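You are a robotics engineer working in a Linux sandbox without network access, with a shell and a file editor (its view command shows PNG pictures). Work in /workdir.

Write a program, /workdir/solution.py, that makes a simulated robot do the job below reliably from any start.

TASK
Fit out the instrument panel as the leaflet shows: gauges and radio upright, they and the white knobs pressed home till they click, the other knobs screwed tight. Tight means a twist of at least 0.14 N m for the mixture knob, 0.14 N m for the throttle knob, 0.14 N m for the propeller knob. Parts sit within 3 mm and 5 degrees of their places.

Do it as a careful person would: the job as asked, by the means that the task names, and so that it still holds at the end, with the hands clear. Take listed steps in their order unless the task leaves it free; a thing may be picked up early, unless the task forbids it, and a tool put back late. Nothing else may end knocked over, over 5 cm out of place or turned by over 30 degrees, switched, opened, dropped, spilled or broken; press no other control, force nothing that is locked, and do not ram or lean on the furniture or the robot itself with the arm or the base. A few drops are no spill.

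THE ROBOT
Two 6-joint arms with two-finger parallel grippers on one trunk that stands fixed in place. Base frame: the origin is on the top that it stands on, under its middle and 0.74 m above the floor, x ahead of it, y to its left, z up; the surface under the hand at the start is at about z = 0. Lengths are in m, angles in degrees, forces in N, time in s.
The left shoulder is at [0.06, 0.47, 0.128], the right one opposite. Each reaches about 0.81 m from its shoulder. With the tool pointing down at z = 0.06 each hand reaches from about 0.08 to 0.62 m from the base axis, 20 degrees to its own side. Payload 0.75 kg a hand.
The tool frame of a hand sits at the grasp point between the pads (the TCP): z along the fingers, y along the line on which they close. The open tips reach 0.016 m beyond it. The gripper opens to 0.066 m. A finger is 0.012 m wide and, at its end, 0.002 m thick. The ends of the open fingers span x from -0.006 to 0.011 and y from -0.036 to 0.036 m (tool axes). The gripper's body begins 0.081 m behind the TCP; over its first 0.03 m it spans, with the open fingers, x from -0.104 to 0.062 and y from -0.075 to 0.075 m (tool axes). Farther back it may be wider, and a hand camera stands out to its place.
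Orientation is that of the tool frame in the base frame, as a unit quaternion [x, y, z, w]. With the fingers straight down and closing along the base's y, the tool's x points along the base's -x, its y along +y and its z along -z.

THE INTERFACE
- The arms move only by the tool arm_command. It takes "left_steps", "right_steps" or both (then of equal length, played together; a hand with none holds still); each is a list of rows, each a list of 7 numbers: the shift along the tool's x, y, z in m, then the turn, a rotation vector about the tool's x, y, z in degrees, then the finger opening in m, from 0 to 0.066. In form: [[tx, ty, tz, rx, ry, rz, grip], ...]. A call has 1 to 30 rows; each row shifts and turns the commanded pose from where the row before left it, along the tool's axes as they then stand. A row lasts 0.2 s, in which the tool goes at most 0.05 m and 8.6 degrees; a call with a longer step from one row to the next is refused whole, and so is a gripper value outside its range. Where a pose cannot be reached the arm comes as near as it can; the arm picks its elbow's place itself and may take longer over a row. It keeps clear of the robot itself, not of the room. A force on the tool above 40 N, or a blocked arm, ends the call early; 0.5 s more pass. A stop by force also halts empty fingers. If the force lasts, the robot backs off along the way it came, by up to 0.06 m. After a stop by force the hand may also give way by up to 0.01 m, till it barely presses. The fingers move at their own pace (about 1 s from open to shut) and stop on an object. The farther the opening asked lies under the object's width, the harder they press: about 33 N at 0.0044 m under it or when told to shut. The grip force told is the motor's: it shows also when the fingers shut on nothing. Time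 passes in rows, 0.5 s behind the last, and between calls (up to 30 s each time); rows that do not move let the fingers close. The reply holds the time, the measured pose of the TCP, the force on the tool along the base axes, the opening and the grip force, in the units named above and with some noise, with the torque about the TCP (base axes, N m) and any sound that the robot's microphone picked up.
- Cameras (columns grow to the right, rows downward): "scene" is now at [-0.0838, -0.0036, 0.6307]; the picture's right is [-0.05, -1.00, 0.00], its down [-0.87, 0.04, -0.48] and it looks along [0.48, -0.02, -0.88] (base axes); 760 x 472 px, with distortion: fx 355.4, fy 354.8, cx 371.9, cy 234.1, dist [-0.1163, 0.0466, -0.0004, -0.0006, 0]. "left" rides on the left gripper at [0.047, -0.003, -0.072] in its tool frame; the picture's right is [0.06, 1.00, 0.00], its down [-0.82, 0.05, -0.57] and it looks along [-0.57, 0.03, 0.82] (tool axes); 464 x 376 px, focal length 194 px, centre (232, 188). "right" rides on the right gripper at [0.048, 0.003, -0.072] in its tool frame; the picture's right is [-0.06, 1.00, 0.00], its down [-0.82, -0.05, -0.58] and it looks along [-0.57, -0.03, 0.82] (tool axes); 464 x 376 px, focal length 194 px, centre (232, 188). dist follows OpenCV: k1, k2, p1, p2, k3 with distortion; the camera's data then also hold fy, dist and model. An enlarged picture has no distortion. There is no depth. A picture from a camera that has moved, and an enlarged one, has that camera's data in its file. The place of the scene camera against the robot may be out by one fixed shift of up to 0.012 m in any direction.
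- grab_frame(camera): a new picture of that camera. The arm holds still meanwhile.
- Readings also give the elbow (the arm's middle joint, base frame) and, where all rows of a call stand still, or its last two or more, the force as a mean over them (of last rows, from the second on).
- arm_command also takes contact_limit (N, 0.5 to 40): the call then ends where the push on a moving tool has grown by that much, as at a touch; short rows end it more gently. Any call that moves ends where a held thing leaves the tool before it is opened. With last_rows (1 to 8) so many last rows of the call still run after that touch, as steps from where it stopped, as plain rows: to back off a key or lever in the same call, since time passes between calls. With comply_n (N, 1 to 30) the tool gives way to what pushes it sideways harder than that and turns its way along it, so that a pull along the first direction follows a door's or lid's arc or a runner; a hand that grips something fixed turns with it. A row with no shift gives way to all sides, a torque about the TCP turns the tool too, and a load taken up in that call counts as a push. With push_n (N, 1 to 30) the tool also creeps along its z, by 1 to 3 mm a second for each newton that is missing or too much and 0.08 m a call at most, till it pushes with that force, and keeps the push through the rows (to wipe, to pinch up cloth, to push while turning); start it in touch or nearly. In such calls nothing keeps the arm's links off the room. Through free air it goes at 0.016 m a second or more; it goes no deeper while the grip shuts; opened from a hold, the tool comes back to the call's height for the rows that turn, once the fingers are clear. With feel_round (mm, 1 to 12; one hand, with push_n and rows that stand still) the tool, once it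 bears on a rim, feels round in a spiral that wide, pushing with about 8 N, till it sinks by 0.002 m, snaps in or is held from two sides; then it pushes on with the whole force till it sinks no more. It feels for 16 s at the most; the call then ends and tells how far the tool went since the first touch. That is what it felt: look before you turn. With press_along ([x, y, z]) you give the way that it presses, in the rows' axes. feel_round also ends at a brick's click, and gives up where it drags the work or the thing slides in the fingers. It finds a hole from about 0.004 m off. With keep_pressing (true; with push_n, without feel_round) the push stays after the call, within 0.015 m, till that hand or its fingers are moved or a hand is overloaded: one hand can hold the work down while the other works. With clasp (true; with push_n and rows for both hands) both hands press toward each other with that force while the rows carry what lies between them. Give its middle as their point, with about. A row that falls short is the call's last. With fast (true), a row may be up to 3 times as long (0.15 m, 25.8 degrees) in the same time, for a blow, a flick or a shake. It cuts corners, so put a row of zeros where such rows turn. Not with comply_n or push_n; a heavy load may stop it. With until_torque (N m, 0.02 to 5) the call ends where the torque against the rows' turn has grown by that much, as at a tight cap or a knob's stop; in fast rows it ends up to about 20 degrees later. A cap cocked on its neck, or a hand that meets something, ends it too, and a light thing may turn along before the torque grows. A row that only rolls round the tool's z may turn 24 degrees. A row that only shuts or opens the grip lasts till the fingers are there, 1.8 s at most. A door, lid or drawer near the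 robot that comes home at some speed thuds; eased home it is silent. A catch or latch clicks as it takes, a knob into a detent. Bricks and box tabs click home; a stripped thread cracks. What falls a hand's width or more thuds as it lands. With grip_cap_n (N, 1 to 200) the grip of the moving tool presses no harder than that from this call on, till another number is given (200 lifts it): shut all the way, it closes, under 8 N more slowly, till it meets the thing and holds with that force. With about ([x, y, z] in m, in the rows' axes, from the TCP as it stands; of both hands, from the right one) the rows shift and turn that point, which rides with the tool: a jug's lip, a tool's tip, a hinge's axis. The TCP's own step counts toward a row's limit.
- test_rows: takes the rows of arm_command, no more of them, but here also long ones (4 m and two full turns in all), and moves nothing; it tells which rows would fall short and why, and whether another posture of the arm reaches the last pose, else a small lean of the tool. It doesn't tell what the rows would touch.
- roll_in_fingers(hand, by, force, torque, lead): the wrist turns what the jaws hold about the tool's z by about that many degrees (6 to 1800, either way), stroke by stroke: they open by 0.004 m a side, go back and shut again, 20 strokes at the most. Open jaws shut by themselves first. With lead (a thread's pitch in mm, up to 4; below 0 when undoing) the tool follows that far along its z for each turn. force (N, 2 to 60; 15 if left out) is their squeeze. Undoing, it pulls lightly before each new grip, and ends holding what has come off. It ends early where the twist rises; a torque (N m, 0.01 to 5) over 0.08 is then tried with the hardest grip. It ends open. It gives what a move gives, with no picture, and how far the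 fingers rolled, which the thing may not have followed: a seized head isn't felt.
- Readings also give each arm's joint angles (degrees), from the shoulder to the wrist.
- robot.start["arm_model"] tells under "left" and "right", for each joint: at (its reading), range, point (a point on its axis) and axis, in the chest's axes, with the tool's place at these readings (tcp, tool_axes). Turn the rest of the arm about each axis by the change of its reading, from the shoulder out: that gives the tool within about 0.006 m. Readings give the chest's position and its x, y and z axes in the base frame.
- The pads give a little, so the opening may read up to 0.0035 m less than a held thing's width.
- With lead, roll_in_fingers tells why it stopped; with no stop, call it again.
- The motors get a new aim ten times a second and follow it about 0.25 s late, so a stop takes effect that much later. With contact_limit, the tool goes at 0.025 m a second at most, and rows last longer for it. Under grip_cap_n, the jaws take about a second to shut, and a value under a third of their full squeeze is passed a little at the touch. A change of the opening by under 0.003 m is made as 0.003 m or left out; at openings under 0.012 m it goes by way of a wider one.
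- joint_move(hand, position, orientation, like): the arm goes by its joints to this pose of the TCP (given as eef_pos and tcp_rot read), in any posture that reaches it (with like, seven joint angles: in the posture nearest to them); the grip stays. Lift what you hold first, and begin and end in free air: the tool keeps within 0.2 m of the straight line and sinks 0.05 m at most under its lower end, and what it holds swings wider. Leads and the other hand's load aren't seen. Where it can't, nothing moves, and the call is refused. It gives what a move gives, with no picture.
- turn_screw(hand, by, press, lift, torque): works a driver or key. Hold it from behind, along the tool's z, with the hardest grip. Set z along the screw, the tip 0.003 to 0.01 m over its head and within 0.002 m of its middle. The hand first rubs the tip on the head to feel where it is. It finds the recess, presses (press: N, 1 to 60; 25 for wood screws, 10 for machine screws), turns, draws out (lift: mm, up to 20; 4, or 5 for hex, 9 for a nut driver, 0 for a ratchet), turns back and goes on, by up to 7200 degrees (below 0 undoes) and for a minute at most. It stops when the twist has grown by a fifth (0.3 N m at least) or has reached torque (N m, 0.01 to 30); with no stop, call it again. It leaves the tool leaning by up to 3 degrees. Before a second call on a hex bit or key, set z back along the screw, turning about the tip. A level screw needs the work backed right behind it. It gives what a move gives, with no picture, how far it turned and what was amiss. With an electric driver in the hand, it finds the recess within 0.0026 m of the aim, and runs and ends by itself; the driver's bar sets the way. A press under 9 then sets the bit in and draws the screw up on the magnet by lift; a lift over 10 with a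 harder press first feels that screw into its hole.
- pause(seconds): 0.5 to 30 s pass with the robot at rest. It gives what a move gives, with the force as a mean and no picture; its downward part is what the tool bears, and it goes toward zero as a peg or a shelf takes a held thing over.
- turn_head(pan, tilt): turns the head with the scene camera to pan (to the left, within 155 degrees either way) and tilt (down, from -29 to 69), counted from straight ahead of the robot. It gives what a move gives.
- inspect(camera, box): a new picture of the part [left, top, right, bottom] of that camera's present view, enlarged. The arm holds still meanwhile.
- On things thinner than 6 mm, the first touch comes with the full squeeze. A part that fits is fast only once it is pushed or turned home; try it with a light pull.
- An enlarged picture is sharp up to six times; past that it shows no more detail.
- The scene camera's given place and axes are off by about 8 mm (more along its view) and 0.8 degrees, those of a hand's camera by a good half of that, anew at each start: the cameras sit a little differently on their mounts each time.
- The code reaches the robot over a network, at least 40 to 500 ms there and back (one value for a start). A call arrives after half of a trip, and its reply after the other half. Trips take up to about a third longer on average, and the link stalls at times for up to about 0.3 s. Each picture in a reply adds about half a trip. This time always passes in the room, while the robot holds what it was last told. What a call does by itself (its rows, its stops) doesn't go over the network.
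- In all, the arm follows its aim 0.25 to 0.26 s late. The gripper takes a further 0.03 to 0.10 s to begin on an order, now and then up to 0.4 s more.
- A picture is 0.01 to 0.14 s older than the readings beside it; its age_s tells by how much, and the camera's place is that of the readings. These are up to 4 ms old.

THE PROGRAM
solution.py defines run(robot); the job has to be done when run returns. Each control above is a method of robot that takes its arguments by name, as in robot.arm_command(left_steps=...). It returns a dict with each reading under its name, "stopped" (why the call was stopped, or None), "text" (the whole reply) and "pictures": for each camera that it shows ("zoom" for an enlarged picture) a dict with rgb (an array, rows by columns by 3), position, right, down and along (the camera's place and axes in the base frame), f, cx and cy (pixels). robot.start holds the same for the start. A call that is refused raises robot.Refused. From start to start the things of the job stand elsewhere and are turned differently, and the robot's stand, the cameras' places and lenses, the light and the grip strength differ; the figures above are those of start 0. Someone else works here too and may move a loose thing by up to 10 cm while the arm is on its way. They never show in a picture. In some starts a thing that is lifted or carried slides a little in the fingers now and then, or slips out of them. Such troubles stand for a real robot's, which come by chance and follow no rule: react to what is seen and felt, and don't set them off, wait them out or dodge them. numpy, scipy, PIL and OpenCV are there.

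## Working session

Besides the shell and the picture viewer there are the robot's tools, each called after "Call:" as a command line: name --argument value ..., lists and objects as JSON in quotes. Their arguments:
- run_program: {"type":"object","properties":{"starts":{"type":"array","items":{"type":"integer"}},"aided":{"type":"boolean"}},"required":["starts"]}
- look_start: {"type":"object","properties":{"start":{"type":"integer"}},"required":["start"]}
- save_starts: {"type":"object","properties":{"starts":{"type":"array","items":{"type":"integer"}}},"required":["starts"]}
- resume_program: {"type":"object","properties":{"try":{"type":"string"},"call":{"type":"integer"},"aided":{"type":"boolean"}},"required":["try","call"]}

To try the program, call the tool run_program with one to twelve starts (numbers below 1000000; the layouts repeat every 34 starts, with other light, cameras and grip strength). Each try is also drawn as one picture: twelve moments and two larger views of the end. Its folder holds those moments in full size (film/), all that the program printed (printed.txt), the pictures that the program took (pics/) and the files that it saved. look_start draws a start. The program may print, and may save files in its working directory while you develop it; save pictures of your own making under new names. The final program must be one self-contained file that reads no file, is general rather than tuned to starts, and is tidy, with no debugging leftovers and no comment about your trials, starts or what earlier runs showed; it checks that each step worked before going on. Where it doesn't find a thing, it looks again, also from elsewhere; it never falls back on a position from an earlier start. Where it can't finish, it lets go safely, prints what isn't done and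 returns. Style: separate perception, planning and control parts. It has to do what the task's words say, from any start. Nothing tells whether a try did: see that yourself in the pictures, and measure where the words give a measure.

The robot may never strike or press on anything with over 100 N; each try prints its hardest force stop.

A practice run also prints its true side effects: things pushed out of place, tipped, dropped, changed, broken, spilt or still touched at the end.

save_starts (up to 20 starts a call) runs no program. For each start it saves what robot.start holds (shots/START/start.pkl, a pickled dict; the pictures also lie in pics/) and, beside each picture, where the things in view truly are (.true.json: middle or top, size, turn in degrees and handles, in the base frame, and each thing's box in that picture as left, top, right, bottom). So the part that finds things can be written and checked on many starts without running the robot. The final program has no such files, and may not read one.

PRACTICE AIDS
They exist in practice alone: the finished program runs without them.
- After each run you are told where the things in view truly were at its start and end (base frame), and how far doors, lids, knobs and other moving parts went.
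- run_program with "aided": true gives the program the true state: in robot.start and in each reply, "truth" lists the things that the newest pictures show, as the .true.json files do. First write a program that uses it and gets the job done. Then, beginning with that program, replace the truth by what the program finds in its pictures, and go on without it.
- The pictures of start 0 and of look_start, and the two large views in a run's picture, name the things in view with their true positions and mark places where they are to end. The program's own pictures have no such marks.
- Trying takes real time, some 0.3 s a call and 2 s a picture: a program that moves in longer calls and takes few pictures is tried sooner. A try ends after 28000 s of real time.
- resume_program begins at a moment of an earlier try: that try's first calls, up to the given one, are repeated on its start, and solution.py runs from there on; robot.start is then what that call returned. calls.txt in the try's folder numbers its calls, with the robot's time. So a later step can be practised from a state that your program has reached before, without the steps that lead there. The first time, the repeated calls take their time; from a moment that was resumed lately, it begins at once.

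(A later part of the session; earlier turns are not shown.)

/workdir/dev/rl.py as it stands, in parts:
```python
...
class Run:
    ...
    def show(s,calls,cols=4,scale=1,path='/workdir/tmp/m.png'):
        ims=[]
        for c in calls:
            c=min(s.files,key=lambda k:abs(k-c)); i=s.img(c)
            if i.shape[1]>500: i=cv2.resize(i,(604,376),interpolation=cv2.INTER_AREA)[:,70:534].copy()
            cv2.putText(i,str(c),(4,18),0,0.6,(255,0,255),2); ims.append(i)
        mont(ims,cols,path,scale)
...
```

```bash
cd /workdir; cat src/45_calibration.py src/50_planning.py src/60_arm.py src/65_head.py; head -c 1500 src/90_sheet.py
```

```text
class Calibration:
    """How an arm and its camera truly lie against their readings, learnt from views of the panel and the fingertips.

    The errors are six joint offsets, a shift of the arm's foot and a shift and turn of the camera on its mount.
    """

    MOUNTS = {"left": pose((0.0475, -0.0029, -0.0717), (-0.4903, -0.4609, 1.4595)),
              "right": pose((0.0475, 0.0029, -0.0717), (-0.4691, -0.4980, 1.5745))}
    DOUBT = np.array([2.0] * 6 + [0.012, 0.012, 0.003] + [0.004] * 3 + [0.007] * 3)
    SCATTER = np.array([0.0003] * 3 + [0.0012] * 3)

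    def __init__(self, kinematics, hand):
        self.kinematics, self.mount = kinematics, self.MOUNTS[hand]
        self.errors = np.zeros(15)
        self.panel_views, self.tip_views = [], []

    def tool(self, q, errors=None):
        errors = self.errors if errors is None else errors
        return pose(errors[6:9]) @ self.kinematics.forward(q + errors[:6])

    def camera_on_tool(self, errors=None):
        errors = self.errors if errors is None else errors
        return self.mount @ pose(errors[9:12], errors[12:])

    def joints(self, tool):
        return self.kinematics.solve(pose(-self.errors[6:9]) @ tool) - self.errors[:6]

    def weighed(self, sight, fit):
        """A fitted pose in the camera's frame, and the weight that its miss deserves."""
        doubt = np.linalg.inv(fit.information + np.eye(6)) + np.diag(self.SCATTER ** 2)
        return inverse(sight.frame) @ fit.frame, np.linalg.cholesky(np.linalg.inv(doubt)).T

    def learn(self, panel_frame):
        def misses(errors):
            camera = self.camera_on_tool(errors)
            panel = [weight @ six(inverse(self.tool(q, errors) @ camera @ seen) @ panel_frame)
                     for q, seen, weight in self.panel_views]
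            tips = [weight @ six(inverse(camera @ seen)) for seen, weight in self.tip_views]
            return np.concatenate(panel + tips + [errors / self.DOUBT])

        self.errors = least_squares(misses, self.errors, x_scale=self.DOUBT, loss="soft_l1", f_scale=3).x
class Bench:
    """What stands on the table, as far as it is known."""

    def __init__(self, shoulders):
        self.panel = Panel()
        self.leaflet = None
        self.parts = []
        mast = Solid(turn(Y, -11) @ shift(z=0.3), (0.034, 0.034, 0.3), True)
        self.robot = [post(0.052, 0, 0.075), mast]
        for x, y, _ in shoulders:
            self.robot += [post(0.11, 0, 0.012, x, y), post(0.075, 0, 0.16, x, y), box(0.14, 0.1, 0, 0.08, x - 0.13, y)]

    def solids(self, without=()):
        solids = self.robot + self.panel.solids()
        if self.leaflet is not None:
            solids.append(Solid(self.leaflet @ turn(Y, 18) @ shift(0.05, 0, 0.135), (0.05, 0.215, 0.15)))
        for part in self.parts:
            if part.frame is not None and part not in without:
                solids += part.solids()
        return solids


def clearance(arm, postures, opening, solids, load=np.zeros((0, 3))):
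    """The least room that the gripper, its load and the forearm keep from the solids."""
    skin = Hand.skin(opening)
    bulk = np.r_[np.clip(-0.1 * skin[:, 2], 0, 0.008), np.zeros(len(load)), [0.045] * 3, [0.035] * 3]
    clouds = []
    for q in postures:
        tool, (elbow, wrist, _) = arm.calibration.tool(q), arm.kinematics.chain(q)
        clouds.append(np.r_[placed(tool, np.r_[skin, load, [(0, 0, -0.15), (0, 0, -0.2)]]),
                            [wrist + (elbow - wrist) * t for t in (0.2, 0.4, 0.6, 0.8)]])
    clouds = np.array(clouds)
    low, high = clouds.min((0, 1)) - 0.08, clouds.max((0, 1)) + 0.08
    room = min(0.03, (clouds[..., 2] - 3 * bulk)[:, bulk > 0].min())
    for solid in solids:
        if solid.distance(np.clip(solid.frame[:3, 3], low, high)) < max(solid.half):
            room = min(room, (solid.distance(clouds) - bulk).min())
    return room


def raised(arm, q, height):
    """The posture with the tool lifted to at least that height, drawn in as far as the reach demands."""
    tool = arm.kinematics.forward(q)
    if tool[2, 3] >= height:
        return q
    tool[2, 3] = height
    reach = tool[:3, 3] - arm.kinematics.tool * tool[:3, 2] - arm.kinematics.shoulder
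    room = math.sqrt(max((0.985 * (arm.kinematics.upper + arm.kinematics.fore)) ** 2 - reach[2] ** 2, 0.01))
    tool[:2, 3] -= reach[:2] * max(0.0, 1 - room / np.linalg.norm(reach[:2]))
    lifted = arm.kinematics.solve(tool)
    lifted[5] = q[5] + wrapped(lifted[5] - q[5])
    return lifted


def joint_line(arm, start, end):
    """Postures from start to end, a row apart."""
    knots = [arm.kinematics.forward(q) for q in np.linspace(start, end, 5)]
    distance, angle = np.sum([gap(a, b) for a, b in zip(knots, knots[1:])], 0)
    return list(np.linspace(start, end, 2 + int(max(distance / 0.036, angle / 7.4)))[1:])


def route(arm, goal, opening, solids, load):
    """Postures that lead to the goal: straight if that is free, else over the top. Also gives their clearance."""
    at_ends = clearance(arm, [arm.q, goal], opening, solids, load)
    best = (-1.0, None)
    for height in (0.0, 0.16, 0.22, 0.3):
        stops = [arm.q, raised(arm, arm.q, height), raised(arm, goal, height), goal]
        path = [q for a, b in zip(stops, stops[1:]) if np.abs(a - b).max() > 1e-6 for q in joint_line(arm, a, b)]
        path = path or [goal]
        dense = [q for a, b in zip([arm.q, *path], path) for q in ((a + b) / 2, b)]
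        room = clearance(arm, dense, opening, solids, load)
        if room > best[0]:
            best = (room, path)
        if room >= min(0.025, at_ends - 0.001):
            break
    return best
# ======================================================================================
# Control: one soft arm
# ======================================================================================

class Trouble(Exception):
    """A step did not go as planned."""


class Arm:
    """Moves one arm in world poses. Friction makes each joint trail its aim, so the aim leads by as much."""

    STIFFNESS = np.radians([43, 265, 227, 10.4, 37, 10.4])

    def __init__(self, robot, hand):
        self.robot, self.hand = robot, hand
        self.kinematics = Kinematics(robot.start, hand)
        self.calibration = Calibration(self.kinematics, hand)
        self.heard = []
        self.note(robot.start)
        mounted = self.kinematics.forward(self.q) @ self.calibration.mount
        self.picture_shift = pose(mounted[:3, 3] - robot.start["pictures"][hand]["position"])
        self.aim = None
        self.grip = Hand.OPEN
        self.way = np.ones(6)
        self.learnt_lead = np.zeros((2, 6))

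    def note(self, reply):
        read = pose(reply[self.hand + "_eef_pos"], Rotation.from_quat(reply[self.hand + "_tcp_rot"]).as_rotvec())
        self.q = self.kinematics.solve(read)
        self.opening = reply[self.hand + "_grip_width"]
        self.force = np.array(reply[self.hand + "_wrist_force"])
        self.text = reply.get("text", "")
        self.stopped = reply.get("stopped")
        self.heard += [reply["heard"]] if "heard" in reply else []

    @property
    def tool(self):
        return self.calibration.tool(self.q)

    def look(self, at=None, past_fingers=True):
        """A picture from the hand's camera; with points to look at, enlarged to them."""
        if at is None:
            picture = self.robot.grab_frame(camera=self.hand)["pictures"][self.hand]
        else:
            whole = Sight(self.robot.start["pictures"][self.hand], self.tool @ self.calibration.camera_on_tool())
            picture = enlarged(self.robot, self.hand, whole, at)
        self.q = self.kinematics.solve(self.picture_shift @ camera_pose(picture) @ inverse(self.calibration.mount))
        tool = self.tool
        fingers = [placed(tool, piece) for piece in Hand.fingers(self.opening) if past_fingers]
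        return Sight(picture, tool @ self.calibration.camera_on_tool(), fingers)

    def lead(self, q, way):
        """Degrees by which the aim must lead each joint while it moves the given way."""
        reach = np.linalg.norm((self.kinematics.chain(q)[1] - self.kinematics.shoulder)[:2])
        rising = np.array([0.2, 0.85 - 2.2 * reach, 0.2, 0.15, 0.3, 0.2]) + self.learnt_lead[0]
        falling = np.array([-0.2, 0.15 - 5.6 * reach, -0.7, -0.15, -0.4, -0.25]) + self.learnt_lead[1]
        return np.where(way > 0, rising, falling)

    def reset_aim(self):
        """Make the robot's aim known again, in free air."""
        self.aim = self.q + (self.lead(self.q, np.ones(6)) + self.lead(self.q, -np.ones(6))) / 2
        aim = self.kinematics.forward(self.aim)
        self.note(self.robot.joint_move(hand=self.hand, position=aim[:3, 3].tolist(),
                                        orientation=Rotation.from_matrix(aim[:3, :3]).as_quat().tolist()))

    def send(self, aims, **options):
        """Run through joint aims, a row each. False if the robot stopped early."""
        rows, before = [], self.kinematics.forward(self.aim)
        for start, end in zip([self.aim, *aims], aims):
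            distance, angle = gap(self.kinematics.forward(start), self.kinematics.forward(end))
            for q in np.linspace(start, end, 2 + int(max(distance / 0.046, angle / 8.2)))[1:]:
                after = self.kinematics.forward(q)
                step = six(inverse(before) @ after)
                rows.append([*step[:3].tolist(), *np.degrees(step[3:]).tolist(), self.grip])
                before = after
        self.aim = aims[-1]
        for first in range(0, len(rows), 30):
            self.note(self.robot.arm_command(**{self.hand + "_steps": rows[first:first + 30]}, **options))
            if self.stopped:
                self.aim = self.q.copy()
                return False
        return True

    def follow(self, path, **options):
        """Move through joint postures, a row each."""
        aims = []
        for before, q in zip([self.q, *path], path):
            self.way = np.where(np.abs(q - before) > 0.05, np.sign(q - before), self.way)
            aims.append(q + self.lead(q, self.way))
        moved = self.way * (path[-1] - self.q) > 1.0
        if not self.send(aims, **options):
            return False
        surprise = np.clip(self.aim - self.q - self.lead(self.q, self.way), -0.5, 0.5) * moved
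        self.learnt_lead[(self.way < 0).astype(int), np.arange(6)] += 0.3 * surprise
        return True

    def glide(self, goal, step=0.02, **options):
        """Move the tool along a straight line."""
        return self.follow([self.calibration.joints(frame) for frame in between(self.tool, goal, step)], **options)

    def nudge(self, goal):
        """Correct the joints that are off by a little."""
        miss = self.calibration.joints(goal) - self.q
        off = np.abs(miss) > (0.05, 0.05, 0.06, 0.12, 0.1, 0.2)
        way = np.where(off, np.sign(miss), self.way)
        lead, wanted = self.aim - self.q, self.lead(self.q, way)
        lead = np.where(way * (wanted - lead) > 0, wanted, lead)
        self.way = way
        return self.send([np.where(off, self.q + miss + lead, self.aim)])

    def settle(self, goal, tolerance=0.001, tries=5):
        for _ in range(tries):
            distance, angle = gap(self.tool, goal)
            if distance < tolerance and angle < 500 * tolerance:
                break
            self.nudge(goal)
        return gap(self.tool, goal)[0]

    def set_grip(self, opening, **options):
        self.grip = float(opening)
        self.note(self.robot.arm_command(**{self.hand + "_steps": [[0.0] * 6 + [self.grip]] * 2}, **options))
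class Head:
    """The scene camera, whose pose is put right by the panel's known height and size."""

    def __init__(self, robot):
        self.robot = robot
        self.error = np.eye(4)
        self.whole = None

    def sight(self, picture):
        return Sight(picture, camera_pose(picture) @ self.error)

    def face(self, pan, tilt=58):
        self.robot.turn_head(pan=pan, tilt=tilt)
        self.whole = self.sight(self.robot.grab_frame(camera="scene")["pictures"]["scene"])
        return self.whole

    def look(self, at):
        return self.sight(enlarged(self.robot, "scene", self.whole, at))

    def level_by(self, panel_frame):
        """Correct the camera so that the panel, as it was seen, lies level at its height; gives that pose."""
        camera = self.whole.frame
        seen = inverse(camera) @ panel_frame
        true_panel = swung(panel_frame, Z)
        true_camera = true_panel @ inverse(seen)
        true_panel[:2, 3] += camera[:2, 3] - true_camera[:2, 3]
        true_panel[2, 3] = Panel.HEIGHT
        self.whole.frame = true_panel @ inverse(seen)
        self.error = self.error @ inverse(camera) @ self.whole.frame
        return true_panel
# The printing on the dials, the panel and the radio, as one PNG sheet at three pixels a millimetre.
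SHEET = """
iVBORw0KGgoAAAANSUhEUgAAA2AAAADkBAMAAAAMdVrEAAAAMFBMVEUAAAA8PDx4eHi0tLTr6+sojNeCPhLmfQAeqjzmyADIIyPa2qiMw+i0ln0AAAAAAADV
e2jfAAA40UlEQVR42u19fZAd2VXf77RGmlkb693bsnfXpLBet5zw5WB5BVWhEmLFsYsA5UQOXgIUJONUeW2KxBm7QqSFMh7bOCuRFJ7CpLwWSXmKuAhhIZbL
lUAKY2QCIcSlD1MxXlKo+603eGUv0/c8LbZmRpo++eP29/d7mtFqqbm1pX3zXn/ce77PueecC+yP/bE/9m7Q3XrR0uqlE7h0YnN1H+YvAIR94CoALG4BAE6c
udM5j/jeAqLiv1wIs+gCTuOc/XDgV+Z+lhsz3KNXQOPwnsGX8+ord0yC08eSj2e06bx04S6gK8EXNs/eZz/sPPyq98z5NL3DIAJIhwDJ842qoyEATQDgHp7M
jS99bHwp+fzwJWW6GNbZ6zU9fLXp2//z8ByP8hUAnaxRAeQ978xlZ6Pyj3OMBz/w5u99IP/zlz72hh9UzxvClloR8/Ds1gcpICU+BYD0PYKwO1IuZ7+rRtI7
f2/1eULYwTe2//b5U7MiCwXCUwaAlL+7q8NXOXMVPvkz4+tSw5c7nz+rng+EHTw1/68N8GECUvlujCVvx3+eEOYqIGV4zhjM0bMR0NIHLjX/cOkNq3cfYX0Y
mQljGhAC4sQ4jCaAGEA/XxzGOmHxlLmEAWA2j+PsGxNxuLmS4zCVQKt3G2H9+Di4OhN8oqAkfSyXPW8uGcGSTDoMY9bpPJiy11YOiMXVtU6MzYWwQcp+6dRK
3yWnPz+IPxwPMEWLIxnCgIj9/a4PowAgyKYkAQCoWRyNB7+r+/fP62EIo1614I4HTOfdi4s9Vyxi5Q2D6EMDEjbTrgkB7+5ai+Qr5Mq0Op+CQdL3nFdWvzl+
oPz3J9Qgx5l0T6iF9J8P8ZcXz7x3rfzd6rny32fO4gcHBD3MccUSNP8WAdA7dxdhXsxlaViYagyAdDxAMi69mVcy+KzsXAHwBEg5R49ll7yoQcI2cJj0mcp6
gGY92OAvP75V/vvt2MLOEMNj2jkhB+buSsOpBiBhha0s/TAAGhRbfDc2048HXpXyqxgxnzyRqbNvPzsIYez2IEz6J3QKwOpj5e+21ioScQnAwQHWYRUhDbrs
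LlqLYio+clU6ejKEwa5uJfA58cSvvCcIcxm/eebXjlu2Ay6tDjE6TLf7Srqfoj8AYKvvolWsAXhTt8HhK0g0Kc+v/P444ESv3C2ElalDx5NxWWMM4PilNwKP
AwC+9UzuHySf5KdOAMDmow2mYiPCaNxlHpLqnZAViI9vdtqJK1gFgIVT
```

```bash
cd /workdir/dev; cat log.py expbase.py exp7.py rl.py atlas.py build.py; cat ../runs/011_start0/printed.txt | cut -c1-260
```

```text
import pickle, time, traceback
np.set_printoptions(precision=4,suppress=True,linewidth=170)
class Log:
    def __init__(s,robot):
        s.r=robot; s.items=[('start',{},s.strip(robot.start))]; s.Refused=robot.Refused; s.start=robot.start; s.truth={}; s.keep(robot.start); s.sights=[]
    def keep(s,r):
        for t in r.get('truth',[]) or []: s.truth[t['name']]=t
    def strip(s,r):
        d=dict(r); d['pictures']={c:{k:v for k,v in p.items() if k!='rgb'} for c,p in r.get('pictures',{}).items()}
        return d
    def __getattr__(s,name):
        f=getattr(s.r,name)
        def g(**kw):
            t=time.time()
            r=f(**kw); d=s.strip(r); d['real']=time.time()-t
            s.items.append((name,kw,d)); s.keep(r)
            return r
        return g
    def save(s):
        pickle.dump(s.items,open('log.pkl','wb')); pickle.dump(SIGHTS,open('sights.pkl','wb')); pickle.dump(MOVES,open('moves.pkl','wb'))
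SIGHTS=[]; MOVES=[]; LOG=[]
def n_(): return len(LOG[0].items)-1
_look=Arm.look
def look(self,*a,**k):
    s=_look(self,*a,**k); SIGHTS.append(dict(call=n_(),hand=self.hand,frame=s.frame,tool=self.tool,q=self.q,opening=self.opening)); return s
Arm.look=look
_send=Arm.send
def send(self,aims,**o):
    q0,a0=self.q.copy(),self.aim.copy(); r=_send(self,aims,**o)
    MOVES.append(dict(call=n_(),hand=self.hand,q0=q0,a0=a0,aim=aims[-1],q=self.q,way=self.way.copy(),ok=r,opt=o,force=self.force,n=len(aims))); return r
Arm.send=send
def mm(T): v=six(T); return np.r_[v[:3]*1000,np.degrees(v[3:])].round(2)
def extra(text): return [l for l in text.split('\n') if not l.startswith(('left_','right_','chest','head pan','time:','left joints','right joints','stops so far'))]
def run(robot):
    R=Log(robot); LOG.append(R)
    try: main(R)
    finally: R.save()
def travel(arm,bench,goal,without=(),load=np.zeros((0,3))):
    q=arm.calibration.joints(goal); room,path=route(arm,q,arm.opening,bench.solids(without),load)
    ok=arm.follow(path); m=mm(inverse(goal)@arm.tool)
    if room<0.01 or not ok or abs(m[:3]).max()>4: print('  travel',n_(),len(path),round(room,4),ok,m,extra(arm.text))
def park(arm,bench):
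    s=1 if arm.hand=='left' else -1
    travel(arm,bench,shift(0.27,0.5*s,0.3)@FINGERS_DOWN)
def view_pose(arm,target,dist,yaw,tilt):
    T=turn(Z,yaw)@FINGERS_DOWN@turn(Y,tilt); cam=T@arm.calibration.mount; d=unit(cam[:3,2]-0.3*cam[:3,1])
    T[:3,3]=np.array(target)-dist*d-cam[:3,3]; return T
def calibrate(arm,bench):
    P=bench.panel; K=arm.kinematics; cal=arm.calibration; side=np.sign(K.shoulder[1])
    for i,(twist,tilt) in enumerate(((0,0),(90,-20),(90,20),(-90,20),(-90,-20))):
        for y in np.arange(0,0.2,0.02):
            target=P.frame[:3,3]+(0,side*y,0); az=math.degrees(math.atan2(*(target-K.shoulder)[1::-1]))
            T=view_pose(arm,target,0.19,az+twist,tilt); q=cal.joints(T)
            if K.ease(q)>3 and clearance(arm,[q],arm.opening,bench.solids())>0.02: break
        else: print('no view',twist,tilt); continue
        travel(arm,bench,T); s=arm.look()
        f=P.measure([s],P.frame,0.03 if i==0 else 0.015,[.012,.012,.008,2,2,2]); s.clear[:]=1; t=fit_pose([s],arm.tool,[Hand.tips(arm.opening)],(0.008,0.003,0.001),[.005]*3+[1]*3)
        if 0: print('view',twist,tilt,y,f.agreeing,f.in_view,mm(inverse(P.frame)@f.frame),'tips',t.agreeing,t.in_view,mm(inverse(arm.tool)@t.frame))
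        if f.agreeing>=8:
            cal.panel_views.append((arm.q,*cal.weighed(s,f))); cal.tip_views.append(cal.weighed(s,t)); cal.learn(P.frame)
        TIPS.append((inverse(s.frame)@t.frame))
    print('errors',cal.errors[:6].round(2),(cal.errors[6:12]*1000).round(2),np.degrees(cal.errors[12:]).round(2))
    print('   res',np.abs([mm(inverse(P.frame)@cal.tool(q)@cal.camera_on_tool()@seen) for q,seen,w in cal.panel_views]).max(0))
    for t in TIPS[:1]: print('   tip',(placed(cal.camera_on_tool()@t,(0.003,0,0.016))*1000).round(2))
    TIPS.clear()
TIPS=[]
def setup(R):
    arms={h:Arm(R,h) for h in('left','right')}; bench=Bench([a.kinematics.shoulder for a in arms.values()]); head=Head(R); P=bench.panel
    s=head.sight(R.start['pictures']['scene']); P.frame=find_panel(s)
    lf=R.truth['leaflet']; bench.leaflet=upright((*lf['centre'][:2],0),lf['yaw']+90)@shift(-0.096)
    for a in arms.values(): a.reset_aim(); park(a,bench)
    s=head.face(0); f=P.measure([s],P.frame,0.015,[.01,.01,.015,1,1,3]); z=head.look(P.solids()[0].corners())
    f=P.measure([z],f.frame,0.002,[.01,.01,.015,1,1,3]); P.frame=head.level_by(f.frame); print('panel',mm(P.frame),f.agreeing,mm(head.error))
    for n in Gauge.HEIGHTS:
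        g=Gauge(n); t=R.truth[n+' gauge']; g.frame=upright((*t['centre'][:2],g.height),t['yaw']); bench.parts.append(g)
    return arms,bench,head
def say(tag,arm,goal=None): print(tag,n_(),'' if goal is None else mm(inverse(goal)@arm.tool),'F',arm.force,'w',arm.opening,extra(arm.text))
def find(arm,part,spread,reach=0.004,ext=0.16):
    s=arm.look(); m=part.search(s,part.frame[:2,3],(ext,ext)); F=m[0][1]
    z=arm.look(part.corners(F,0.008)); f=part.measure([z],F,reach,spread); print(' found',n_(),round(m[0][0],2),f.agreeing,f.in_view,mm(inverse(part.frame)@f.frame)); part.frame=f.frame
def inhand(arm,part,H,spread=(.002,.002,.002,3,3,3),reach=0.003):
    z=arm.look(part.corners(arm.tool@H,0.008)); f=part.measure([z],arm.tool@H,reach,spread); H2=inverse(arm.tool)@f.frame
    print(' inhand',n_(),f.agreeing,f.in_view,'slip',mm(inverse(H)@H2)); return H2
def panel_here(arm,bench,part,H):
    s=arm.look()
    for sol in part.solids(arm.tool@H): s.cover(sol.corners())
    pf=bench.panel.measure([s],bench.panel.frame,0.002,[.001,.001,.001,.15,.15,.15]); print(' panel',pf.agreeing,pf.in_view,mm(inverse(bench.panel.frame)@pf.frame)); return pf.frame
def press(arm,home,forces):
    here=arm.q.copy(); arm.heard.clear()
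    for F in forces:
        arm.send([here+arm.lead(here,arm.way)+arm.kinematics.torques(here,-F*Z)/arm.STIFFNESS]); say('press %d'%F,arm,home)
        if arm.stopped or arm.heard: break
def release(arm,w):
    arm.send([arm.q+arm.lead(arm.q,arm.way)*0.5]); arm.set_grip(w); say('open',arm); arm.glide(shift(z=0.05)@arm.tool); arm.reset_aim()
def best_of(arm,bench,cands,part,w):
    out=[]
    for key,poses in cands:
        qs=[arm.calibration.joints(T) for T in poses]; e=min(arm.kinematics.ease(q) for q in qs)
        if e>0: out.append((min(e,25)+2000*min(0.012,clearance(arm,qs,w,bench.solids([part]))),key,poses))
    out.sort(key=lambda t:-t[0]); print(' best',out[0][:2],len(out)); return out[0][1]
def main(R):
    arms,bench,head=setup(R); P=bench.panel; arm=arms['right']; calibrate(arm,bench); off=np.r_[arm.calibration.errors[6:8],0]+(0.008,0,0)
    def tr(n,k=0):
        t=[t for t in R.start['truth'] if t['name']==n][k]; return np.array(t['centre'])*(1,1,0)+off,t['yaw']
    r=Radio(); c,yaw=tr('radio module'); r.frame=upright(c,yaw)@shift(0,-0.011)@r.LYING; bench.parts.append(r)
    K={}
    for n,col in (('radio knob','white'),('propeller knob','blue'),('throttle knob','black')):
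        k=K[col]=Knob(n,col); k.frame=upright(tr(n)[0]+(0,0,k.height)); bench.parts.append(k)
    # ---- radio
    x,yw,al=best_of(arm,bench,[((x,yw,al),[shift(z=h)@r.frame@pinch((x,0,0.005),yw,al*np.sign(yw)) for h in (0,0.1)]) for x in r.SHAFTS for yw in (90,) for al in (45,)],r,0.03)
    G=pinch((x,0,0.005),yw,al); travel(arm,bench,shift(z=0.09)@r.frame@G); find(arm,r,[.005,.002,.005,1,8,1],0.006,0.24)
    arm.set_grip(0.025); travel(arm,bench,r.frame@G@shift(z=-0.03),[r]); z=arm.look(r.corners(None,0.005)); f=r.measure([z],r.frame,0.003,[.003,.002,.003,1,3,1]); print(' again',f.agreeing,f.in_view,mm(inverse(r.frame)@f.frame)); r.frame=f.frame
    arm.glide(r.frame@G,0.01); arm.settle(r.frame@G,0.001,3); say('at shaft',arm,r.frame@G); arm.set_grip(0); say('shut',arm,r.frame@G); H=inhand(arm,r,inverse(arm.tool)@r.frame)
    spot=r.frame[:3,3]*(1,1,0)
    arm.glide(shift(z=0.10)@arm.tool); say('lifted',arm); H=inhand(arm,r,H,(.003,.003,.003,10,10,10),0.008); head.face(-30,55); head.look(r.corners(arm.tool@H,0.04))
    yaw=best_of(arm,bench,[(yaw,[upright(spot+(0,0,r.height+h),yaw)@inverse(H) for h in (0,0.09)]) for yaw in range(0,360,20)],r,0.0); S=upright(spot+(0,0,r.height),yaw)
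    travel(arm,bench,shift(z=0.09)@S@inverse(H),[r],r.corners(H)); H=inhand(arm,r,H,(.003,.003,.003,10,10,10),0.008); head.look(r.corners(arm.tool@H,0.04))
    arm.glide(shift(z=0.01)@S@inverse(H)); H=inhand(arm,r,H); arm.glide(shift(z=-0.001)@S@inverse(H),0.004); say('stood',arm,S@inverse(H)); arm.set_grip(0.025); say('open',arm); arm.glide(shift(z=0.06)@arm.tool); arm.set_grip(0.066); r.frame=S
    home=P.frame@P.place('radio',r.BEZEL)
    yw=best_of(arm,bench,[(yw,[shift(z=h)@F@pinch((0,0,-0.005),yw,0) for F in (S,home) for h in (0.004,0.05)]) for yw in (0,180)],r,0.05); G=pinch((0,0,-0.0055),yw,0)
    travel(arm,bench,view_pose(arm,S[:3,3],0.14,yaw_of(S)+yw,22)); arm.look(); arm.look(r.corners(None,0.003))
    for dx in (-0.03,0,0.03): arm.look(placed(S,[(dx+a,b,0) for a in(-.025,.025) for b in (-.02,.02)]))
    travel(arm,bench,shift(z=0.03)@S@G); z=arm.look(r.corners(None,0.01)); f=r.measure([z],S,0.006,[.005,.005,.002,1,1,5]); print(' standing',f.agreeing,f.in_view,mm(inverse(S)@f.frame)); r.frame=f.frame
    arm.glide(r.frame@G,0.01); arm.settle(r.frame@G,0.001,2); arm.set_grip(0); say('shut',arm,r.frame@G); H=inhand(arm,r,inverse(arm.tool)@r.frame); arm.glide(shift(z=0.06)@arm.tool)
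    travel(arm,bench,shift(z=0.045)@home@inverse(H),[r],r.corners(H)); H=inhand(arm,r,H); home=panel_here(arm,bench,r,H)@P.place('radio',r.BEZEL)
    arm.glide(shift(z=0.030)@home@inverse(H),0.01); arm.settle(shift(z=0.030)@home@inverse(H),0.0007,3); say('over',arm,home@inverse(H))
    arm.glide(shift(z=0.020)@home@inverse(H),0.004); say('in',arm,home@inverse(H)); arm.glide(home@inverse(H),0.006); say('in',arm,home@inverse(H)); H=inhand(arm,r,H)
    press(arm,home@inverse(H),(5,10,15,20,25)); H=inhand(arm,r,H); print(mm(inverse(home)@arm.tool@H)); release(arm,0.05); r.frame=home; arm.look(); arm.look(r.corners(None,0.003))
    # ---- knobs
    for col in ('white','blue'):
        k=K[col]; depth=0.009 if col=='white' else 0.012; w=k.width+0.02
        top=(r.frame@shift(r.SHAFTS[1],0,r.SHAFT)) if col=='white' else P.frame@P.place('propeller',P.SHAFT_TOP); rel=inverse(P.frame)@top
        yw=best_of(arm,bench,[(yw,[shift(z=h)@k.frame@pinch((0,0,-depth),yw,0,0) for h in (0,0.06)]) for yw in range(0,360,20)],k,w); G=pinch((0,0,-depth),yw,0,0)
        arm.set_grip(w); travel(arm,bench,shift(z=0.06)@k.frame@G); find(arm,k,[.005,.005,.001,.01,.01,.01],0.004,0.1)
        arm.glide(shift(z=0.018)@k.frame@G); z=arm.look(k.corners(None,0.008)); f=k.measure([z],k.frame,0.002,[.003,.003,.001,.01,.01,.01]); print(' again',f.agreeing,f.in_view,mm(inverse(k.frame)@f.frame)); k.frame=f.frame
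        arm.glide(k.frame@G,0.01); arm.settle(k.frame@G,0.0007,3); say('at',arm,k.frame@G); arm.set_grip(0); say('shut',arm,k.frame@G); H=inhand(arm,k,inverse(arm.tool)@k.frame,(.001,.001,.001,1,1,.01)); arm.glide(shift(z=0.06)@arm.tool)
        yw=best_of(arm,bench,[(yw,[top@upright((0,0,k.height+h),yw)@inverse(H) for h in (0,0.015)]) for yw in range(0,360,20)],k,w)
        travel(arm,bench,top@upright((0,0,k.height+0.015),yw)@inverse(H),[k],k.corners(H)); H=inhand(arm,k,H,(.001,.001,.001,2,2,.01)); top=panel_here(arm,bench,k,H)@rel; on=top@upright((0,0,k.height),yw)@inverse(H)
        arm.glide(shift(z=0.003)@on,0.005); arm.settle(shift(z=0.003)@on,0.0006,4); say('over',arm,on); head.face(-10,55); head.look(k.corners(arm.tool@H,0.02))
        for d in (0.002,0.005,0.009)[:3 if col=='white' else 2]: arm.glide(shift(z=-d)@on,0.003); say('in',arm,on)
        H=inhand(arm,k,H,(.001,.001,.001,2,2,.01))
        if col=='white': press(arm,on,(4,8,12,16,20,25)); H=inhand(arm,k,H,(.001,.001,.001,2,2,.01)); head.look(k.corners(arm.tool@H,0.02)); release(arm,w)
        else:
            for i in range(6):
                arm.note(R.roll_in_fingers(hand=arm.hand,by=360,lead=1.0,torque=0.2)); say('rolled',arm,on); z=arm.look(k.corners(arm.tool@H,0.008))
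                f=k.measure([z],arm.tool@H,0.004,[.002,.002,.004,2,2,.01]); print('   knob',f.agreeing,f.in_view,mm(inverse(top)@f.frame)[:3])
                if 'tight' in arm.text or 'torque' in ' '.join(extra(arm.text)) or 'twist' in arm.text: break
            arm.aim=arm.q.copy(); arm.grip=w; arm.glide(shift(z=0.05)@arm.tool); arm.reset_aim()
        k.frame=top@shift(z=0.01); arm.look(k.corners(None,0.015))
    park(arm,bench); head.face(0,58); head.look(P.solids()[0].corners())
# run loader: R=Run('010_start0'); R.pic(call) -> picture dict ; R.sight(call)
from common import load,mont,pickle,glob,os,sys
from lib import *
np.set_printoptions(precision=4,suppress=True,linewidth=180)
def mm(T): v=six(T); return np.r_[v[:3]*1000,np.degrees(v[3:])].round(2)
def ex(text): return [l for l in text.split('\n') if not l.startswith(('left_','right_','chest','head pan','left joints','right joints'))]
class Run:
    def __init__(s,name):
        s.dir=glob.glob(f'/workdir/runs/{name}*')[0]; s.L=pickle.load(open(s.dir+'/log.pkl','rb'))
        fs=[f[:-4] for f in sorted(glob.glob(s.dir+'/pics/*.png'),key=lambda f:int(os.path.basename(f).split('_')[0]))]
        calls=[i for i,(n,k,d) in enumerate(s.L) if i and d['pictures']]; fs=fs[len(fs)-len(calls):]
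        s.files=dict(zip(calls,fs)); s.S={d['call']:d for d in pickle.load(open(s.dir+'/sights.pkl','rb'))}
    def pic(s,c): return load(s.files[c])
    def img(s,c): return cv2.imread(s.files[c]+'.png')
    def sight(s,c,mask=True):
        d=s.S[c]; return Sight(s.pic(c),d['frame'],[placed(d['tool'],p) for p in Hand.fingers(d['opening'])] if mask and 'tool' in d else None)
    def show(s,calls,cols=4,scale=1,path='/workdir/tmp/m.png'):
        ims=[]
        for c in calls:
            c=min(s.files,key=lambda k:abs(k-c)); i=s.img(c)
            if i.shape[1]>500: i=cv2.resize(i,(604,376),interpolation=cv2.INTER_AREA)[:,70:534].copy()
            cv2.putText(i,str(c),(4,18),0,0.6,(255,0,255),2); ims.append(i)
        mont(ims,cols,path,scale)
if __name__=='__main__':
    R=Run(sys.argv[1]); a=sys.argv[2:]
    if len(a)==1 and '-' in a[0]: lo,hi=map(int,a[0].split('-')); calls=[c for c in R.files if lo<=c<=hi]
    else: calls=list(map(int,a))
    n=len(calls); R.show(calls,min(n,4 if n<=12 else 6),0.85 if n<=8 else 0.7 if n<=12 else 0.55)
# builds the artwork sheet: dials (row 0), labels (rows below), radio face
from trk import *
import base64, io, textwrap
from PIL import Image
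RES=1/3000
def down(img,res,x,y,w,h,centre=(0,0)):
    a=Art(img,res,centre); nx,ny=round(w/RES),round(h/RES); H,W=img.shape[:2]
    b=cv2.GaussianBlur(img.astype(np.float32),(0,0),0.25*RES/res)
    u=(x+(np.arange(nx)-(nx-1)/2)*RES)/res+(W-1)/2; v=(-y+(np.arange(ny)-(ny-1)/2)*RES)/res+(H-1)/2
    U,V=np.meshgrid(u.astype(np.float32),v.astype(np.float32)); return cv2.remap(b,U,V,cv2.INTER_LINEAR)
S=np.zeros((144+2*42+(102 if os.path.exists('radio_face.png') else 0),864,3),np.float32)
for i,n in enumerate(['airspeed','horizon','altitude','turn','heading','climb']):
    k=[k for k in DIAL if k.startswith(n)][0]
    t=down(DIAL[k].img,0.000125,0,0,.048,.048); yy,xx=np.mgrid[:144,:144]; r=np.hypot(xx-71.5,yy-71.5)/3
    ring=np.median(t[(r>23.2)&(r<24)],0); white=np.percentile(t[r<22].min(1),99.5)
    dark=np.percentile(t[r<22],15,axis=0) if n!='horizon' else ring*0.6
    t=np.clip((t-dark)/(white-dark),0,1)*235; t[r>23.3]=0
    t[t.max(2)<45]=0
    S[:144,144*i:144*i+144]=t
for i,(n,(x,y,w)) in enumerate(LAB.items()):
    t=down(PAN.img,0.000125,x,y,.048,.014).mean(2); bg=np.percentile(t,25); fg=np.percentile(t,98)
    t=np.clip((t-bg)/(fg-bg),0,1); t[t<0.15]=0; t[:,np.abs(np.arange(144)-71.5)/3000>w/2+.001]=0
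    r,c=divmod(i,6); S[144+42*r:186+42*r,144*c:144*c+144]=t[...,None]*235
if os.path.exists('radio_face.png'):
    t=cv2.imread('radio_face.png')[:,:,::-1].astype(np.float32); S[228:330,:330]=t
px=S.reshape(-1,3); 
grey=np.array([[v]*3 for v in (0,60,120,180,235)],np.float32)
cen=np.array([(40,140,215),(130,62,18),(230,125,0),(30,170,60),(230,200,0),(200,35,35),(218,218,168),(140,195,232),(180,150,125)],np.float32)
pal=np.r_[grey,cen]; idx=((px[:,None]-pal[None])**2).sum(2); idx[(px.max(1)-px.min(1))<35,5:]=1e9; idx[(px.max(1)-px.min(1))>65,:5]=1e9; idx=idx.argmin(1).reshape(S.shape[:2]).astype(np.uint8)
im=Image.fromarray(idx,'P'); im.putpalette(pal.round().astype(np.uint8).ravel().tolist()); buf=io.BytesIO(); im.save(buf,'PNG',optimize=True,bits=4)
open('../tmp/atlas.png','wb').write(buf.getvalue()); s=base64.b64encode(buf.getvalue()).decode(); print(len(s),S.shape)
open('../src/90_sheet.py','w').write('# The printing on the dials, the panel and the radio, as one PNG sheet at three pixels a millimetre.\nSHEET = """\n'+'\n'.join(textwrap.wrap(s,120))+'\n"""\n')
cv2.imwrite('../tmp/m.png',cv2.resize(cv2.imread('../tmp/atlas.png'),None,fx=1.8,fy=1.8,interpolation=cv2.INTER_CUBIC))
# build.py [extra files...]: concatenates src/*.py (+ extras) into solution.py ; lib.py is src alone for dev imports
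import sys,glob,os
os.chdir('/workdir')
parts=[open(f).read().strip('\n') for f in sorted(glob.glob('src/*.py'))]
def join(ps):
    out=ps[0]
    for p in ps[1:]: out+='\n\n\n'+p
    return out+'\n'
open('dev/lib.py','w').write(join(parts))
if len(sys.argv)>1:
    extra=[open('dev/'+f).read() for f in sys.argv[1:] if f!='final']
    open('solution.py','w').write(join(parts+extra))
panel [304.07 -47.18  51.     0.    -0.   -89.63] 30 [-0.    0.7   1.12 -0.45 -0.26  0.16]
  travel 14 25 0.03 True [ 1.03  1.95 -6.03 -0.62 -0.37 -0.23] []
errors [ 0.7   0.51 -0.53 -0.79 -2.86 -4.16] [ 5.63  0.07 -0.24 -5.55 -1.69 -3.95] [-0.12  0.01 -0.1 ]
   res [0.2  0.23 0.17 0.09 0.03 0.02]
   tip [ 3.    0.05 15.88]
 best (np.float64(32.294584213656606), (-0.039, 90, 45)) 1
 found 20 0.68 76 90 [-0.42 -2.79  3.59 -2.17  0.63  0.08]
 again 59 76 [ 0.42  0.86  1.82  0.32  2.31 -1.06]
at shaft 27 [ 0.78 -0.5  -0.25 -0.22 -0.13 -0.  ] F [14.6  8.3 -5.6] w 0.0248 []
shut 28 [ 0.43 -0.72 -0.77 -0.4  -0.07 -0.06] F [13.8  8.  -4.5] w 0.0 []
 inhand 29 39 50 slip [-2.41  1.1  -1.89  3.01 -4.71  1.34]
lifted 30  F [-0.5 -1.2 -8.3] w 0.0 []
 inhand 31 4 46 slip [-0.26  2.79 -0.37  2.47  8.73  3.37]
 best (np.float64(12.351688309436954), 180) 12
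 inhand 36 6 46 slip [  0.08   2.49   2.42 -23.9    6.05  -1.41]
 inhand 39 1 48 slip [ 0.05 -1.47 -0.31 -0.21 -0.44  2.03]
stood 40 [-1.1  -0.24  0.99  0.05 -0.19  0.35] F [3.8 0.1 5.8] w 0.0 []
open 41  F [ 3.2 -0.3  6.6] w 0.0251 []
 best (np.float64(39.00000000000023), 180) 2
 standing 6 90 [ 0.18  1.88 -2.91  0.04  0.31 -2.09]
shut 55 [-3.14  1.99 -3.27 -0.92 -1.15  0.62] F [ 5.1  0.6 20.2] w 0.0116 []
 inhand 56 28 69 slip [ 1.58  8.58 -1.74  1.31 -2.3  -9.93]
 inhand 59 11 68 slip [-0.3   0.03  0.06  0.39 -2.05  2.41]
 panel 7 7 [ 0.01  0.1  -0.1  -0.01 -0.01  0.04]
over 64 [ -3.08   0.49 -29.78  -0.05   0.1   -0.41] F [ -7.2 -19.9  -3.9] w 0.0092 []
in 65 [ -3.23   0.17 -22.49  -0.21  -0.5    0.15] F [ 2.8  7.6 14.6] w 0.0092 []
in 66 [ -4.77  -2.32 -22.66   1.02  -2.27   0.35] F [ 2.6  4.7 33.2] w 0.0092 []
 inhand 67 10 65 slip [ 0.06 -2.42  0.56 -0.36  0.3   1.38]
press 5 68 [ -4.75   0.09 -23.22   0.54  -2.56  -0.99] F [-1.4  1.5 14. ] w 0.0092 []
press 10 69 [ -4.7    0.24 -23.18   0.93  -2.62  -1.02] F [ 2.4 16.2 25. ] w 0.0092 []
press 15 70 [ -4.72   0.36 -23.2    1.09  -2.61  -1.2 ] F [-2.3  6.6 23.2] w 0.0092 []
press 20 71 [ -4.64   0.39 -23.23   1.24  -2.6   -1.13] F [ 0.7 13.3 28.8] w 0.0092 []
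press 25 72 [ -4.64   0.58 -23.05   1.26  -2.76  -1.13] F [1.6 3.6 1.5] w 0.0092 ['stopped in row 1 (right hand): the force on the tool passed its limit at 40 N (the readings are from after the stop); the commanded pose is now the measured one']
 inhand 73 10 64 slip [-0.01 -0.27  0.04 -0.03  0.1  -0.  ]
[-3.36 -0.19 23.34  1.07  2.97  1.01]
open 75  F [0.7 3.1 1.8] w 0.0502 []
 best (49.0, 0) 17
 found 83 0.87 138 180 [-0.48  2.51  2.21  0.    0.   -0.  ]
 again 146 180 [ 0.84 -0.24 -2.23 -0.    0.    0.  ]
at 87 [ 0.3  -0.17 -0.13  0.31 -0.07  0.04] F [ 0.1 -3.5 -8.4] w 0.0389 []
shut 88 [ 0.1   0.93 -1.49 -0.03 -0.08  0.04] F [ 0.4  5.6 -0.1] w 0.0178 []
 inhand 89 114 136 slip [-0.68  0.85  1.32 -3.88  0.08  0.  ]
 best (49.0, 20) 17
 inhand 92 130 134 slip [-0.64  0.01  1.32  2.6  -0.94  0.  ]
 panel 12 12 [-0.4  -0.04  0.29 -0.04  0.05  0.  ]
over 98 [  0.99   0.23 -15.67  -0.91   1.09  -0.03] F [ -4.9 -11.7  24.9] w 0.0185 []
in 102 [  3.57   0.8  -15.87  -1.39   1.82  -0.03] F [ 2.9  5.6 24.6] w 0.0185 []
in 103 [  4.44   0.47 -16.24  -1.55   2.2   -0.12] F [ 0.7  3.4 27.2] w 0.0185 []
in 104 [  5.3    0.44 -15.87  -1.68   2.42  -0.12] F [-3.4 -8.6 25.3] w 0.0185 []
 inhand 105 132 142 slip [-0.04  0.78  1.61 -6.78 -1.51  0.  ]
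press 4 106 [  5.85  -0.45 -15.99  -1.67   2.43  -0.03] F [ 0.6 -3.3 11.7] w 0.0185 []
press 8 107 [  5.92  -0.64 -15.99  -1.67   2.43  -0.03] F [ 0.6  0.7 15.2] w 0.0185 []
press 12 108 [  6.16  -2.24 -15.81  -1.39   2.65  -0.11] F [ 2.6  9.5 22.4] w 0.0185 []
press 16 109 [  6.27  -2.77 -15.74  -1.54   2.62  -0.11] F [ 2.4  5.6 23.9] w 0.0185 []
press 20 110 [  7.03  -5.53 -14.43  -1.19   2.53  -0.43] F [ 0.4  6.8 27.1] w 0.0182 []
press 25 111 [  6.87  -5.72 -13.46  -1.29   2.6   -0.43] F [ 3.6 13.4 32.4] w 0.0182 []
 inhand 112 120 136 slip [ 0.07 -0.82  1.71  4.62 -1.84 -0.  ]
open 115  F [0.8 0.4 3.6] w 0.0389 []
 best (49.0, 60) 17
 found 122 0.87 168 180 [ 1.92  1.55  2.34  0.   -0.   -0.  ]
 again 152 180 [-0.15  0.23 -0.48  0.   -0.   -0.  ]
at 128 [-0.28  0.31  1.65  0.02  0.18 -0.17] F [-4.8 -8.7 -0.4] w 0.0482 []
shut 129 [-0.33  0.51  2.12  0.17  0.56 -0.23] F [-6.1 -6.5  0.1] w 0.0267 []
 inhand 130 130 140 slip [ 0.14  1.27 -1.95  1.97 -0.73  0.  ]
 best (49.0, 0) 17
 inhand 133 104 143 slip [ 0.12  0.36 -0.94  0.8   0.98  0.  ]
 panel 6 6 [-0.02  0.18  0.31 -0.   -0.02  0.02]
over 139 [ 0.67 -1.29  0.11  0.59 -0.02 -0.08] F [2.2 3.9 3.5] w 0.0267 []
in 143 [ 0.35 -1.73  0.64  0.65  0.2   0.07] F [ 0.3  1.6 19.9] w 0.0267 []
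in 144 [-0.59  0.63  3.46  0.09  0.32  0.01] F [ 4.7  4.3 16.3] w 0.0264 []
 inhand 145 110 140 slip [ 0.19  0.05 -0.22  3.5   0.8   0.  ]
rolled 146 [-2.56  2.06  1.57  0.48  0.12 67.75] F [2.9 2.4 2.3] w 0.062 ['fingers rolled: 292.0', 'strokes: 7']
   knob 131 180 [-0.8   0.25 17.27]
rolled 148 [-2.03 -1.32 21.16  1.55  1.36 93.81] F [-0.9 -1.1  2.8] w 0.0657 ['fingers rolled: 233.0', 'strokes: 4']
   knob 101 180 [-4.89  3.7  14.74]
rolled 150 [-4.44 -1.13 19.3   1.17  2.12 49.91] F [8.9 9.4 0. ] w 0.0261 ['fingers rolled: 20.0', 'strokes: 3', 'stopped: the arm has no room for the strokes']
   knob 64 113 [-5.23  0.03 14.99]
rolled 152 [-2.85 -1.03 17.21  2.25  1.97 88.27] F [-0.4  1.5 -0.3] w 0.0261 ['fingers rolled: 70.0', 'strokes: 4', 'stopped: the arm has no room for the strokes']
   knob 98 111 [-5.45  4.1  16.31]
rolled 154 [-2.39 -2.25 17.47  3.24  2.5  96.18] F [-5.2  0.2  0.7] w 0.0271 ['fingers rolled: 3.0', 'strokes: 3', 'stopped: the arm has no room for the strokes']
   knob 99 115 [-4.95  5.33 16.41]
rolled 156 [-1.29 -3.97 33.82  4.9   2.78 96.81] F [-2.7 -0.3  5.1] w 0.0224 ['fingers rolled: 6.0', 'strokes: 1', 'stopped: the grip shut on nothing']
   knob 30 113 [ 2.79 -1.97 -3.76]
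```

```bash
cd /workdir/dev; python3 rl.py 011 19-45; python3 -c "
from rl import *
R=Run('011'); print(sorted(R.files))"
```

```text
[6, 7, 9, 11, 13, 15, 17, 19, 20, 23, 29, 31, 33, 34, 36, 37, 39, 45, 46, 47, 48, 49, 51, 56, 59, 60, 67, 73, 78, 79, 82, 83, 85, 89, 92, 93, 100, 101, 105, 112, 113, 118, 121, 122, 124, 130, 133, 134, 141, 142, 145, 147, 149, 151, 153, 155, 157, 160, 163, 164]
```

View /workdir/tmp/m.png

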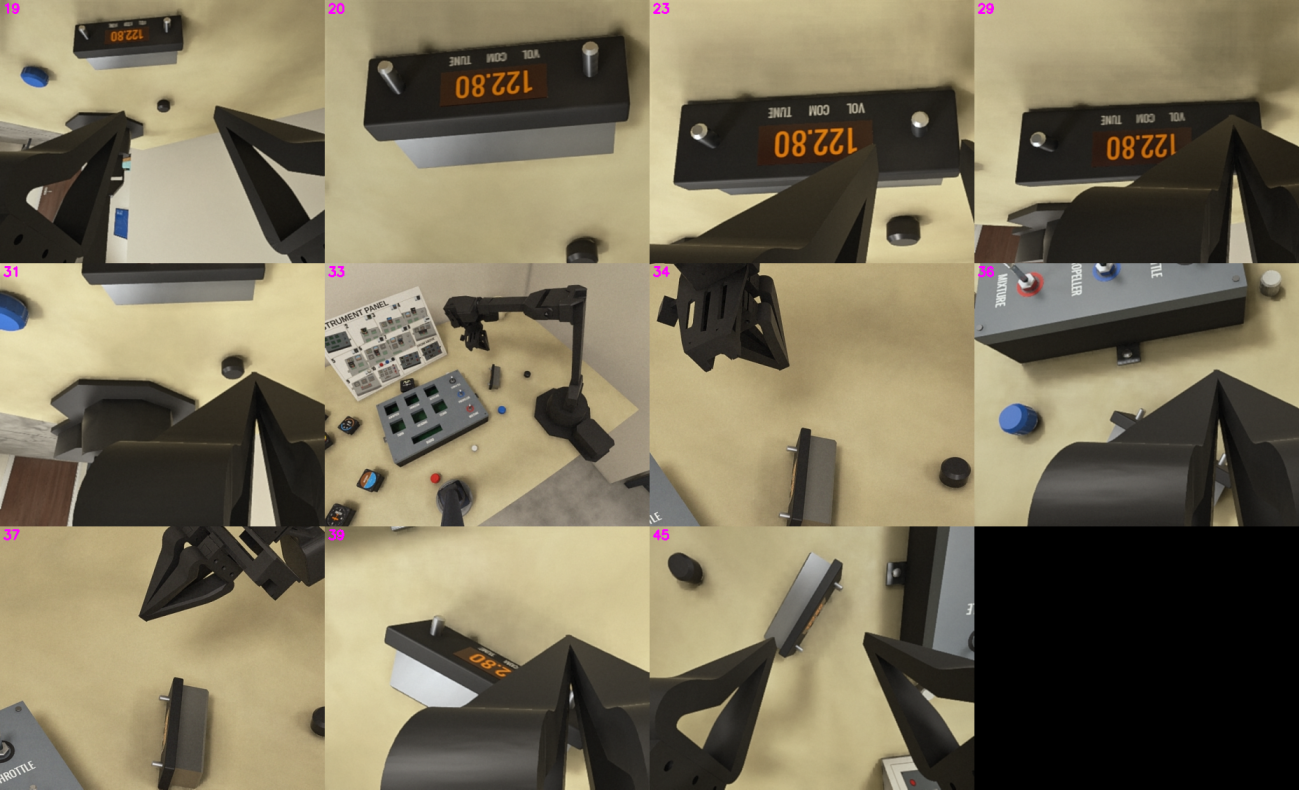

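```bash
cd /workdir/dev; python3 -c "
from rl import *
R=Run('011'); R.show([20,23,29,39,46,47,48,49,51],3,1.0)"
```

```text
(no output)
```

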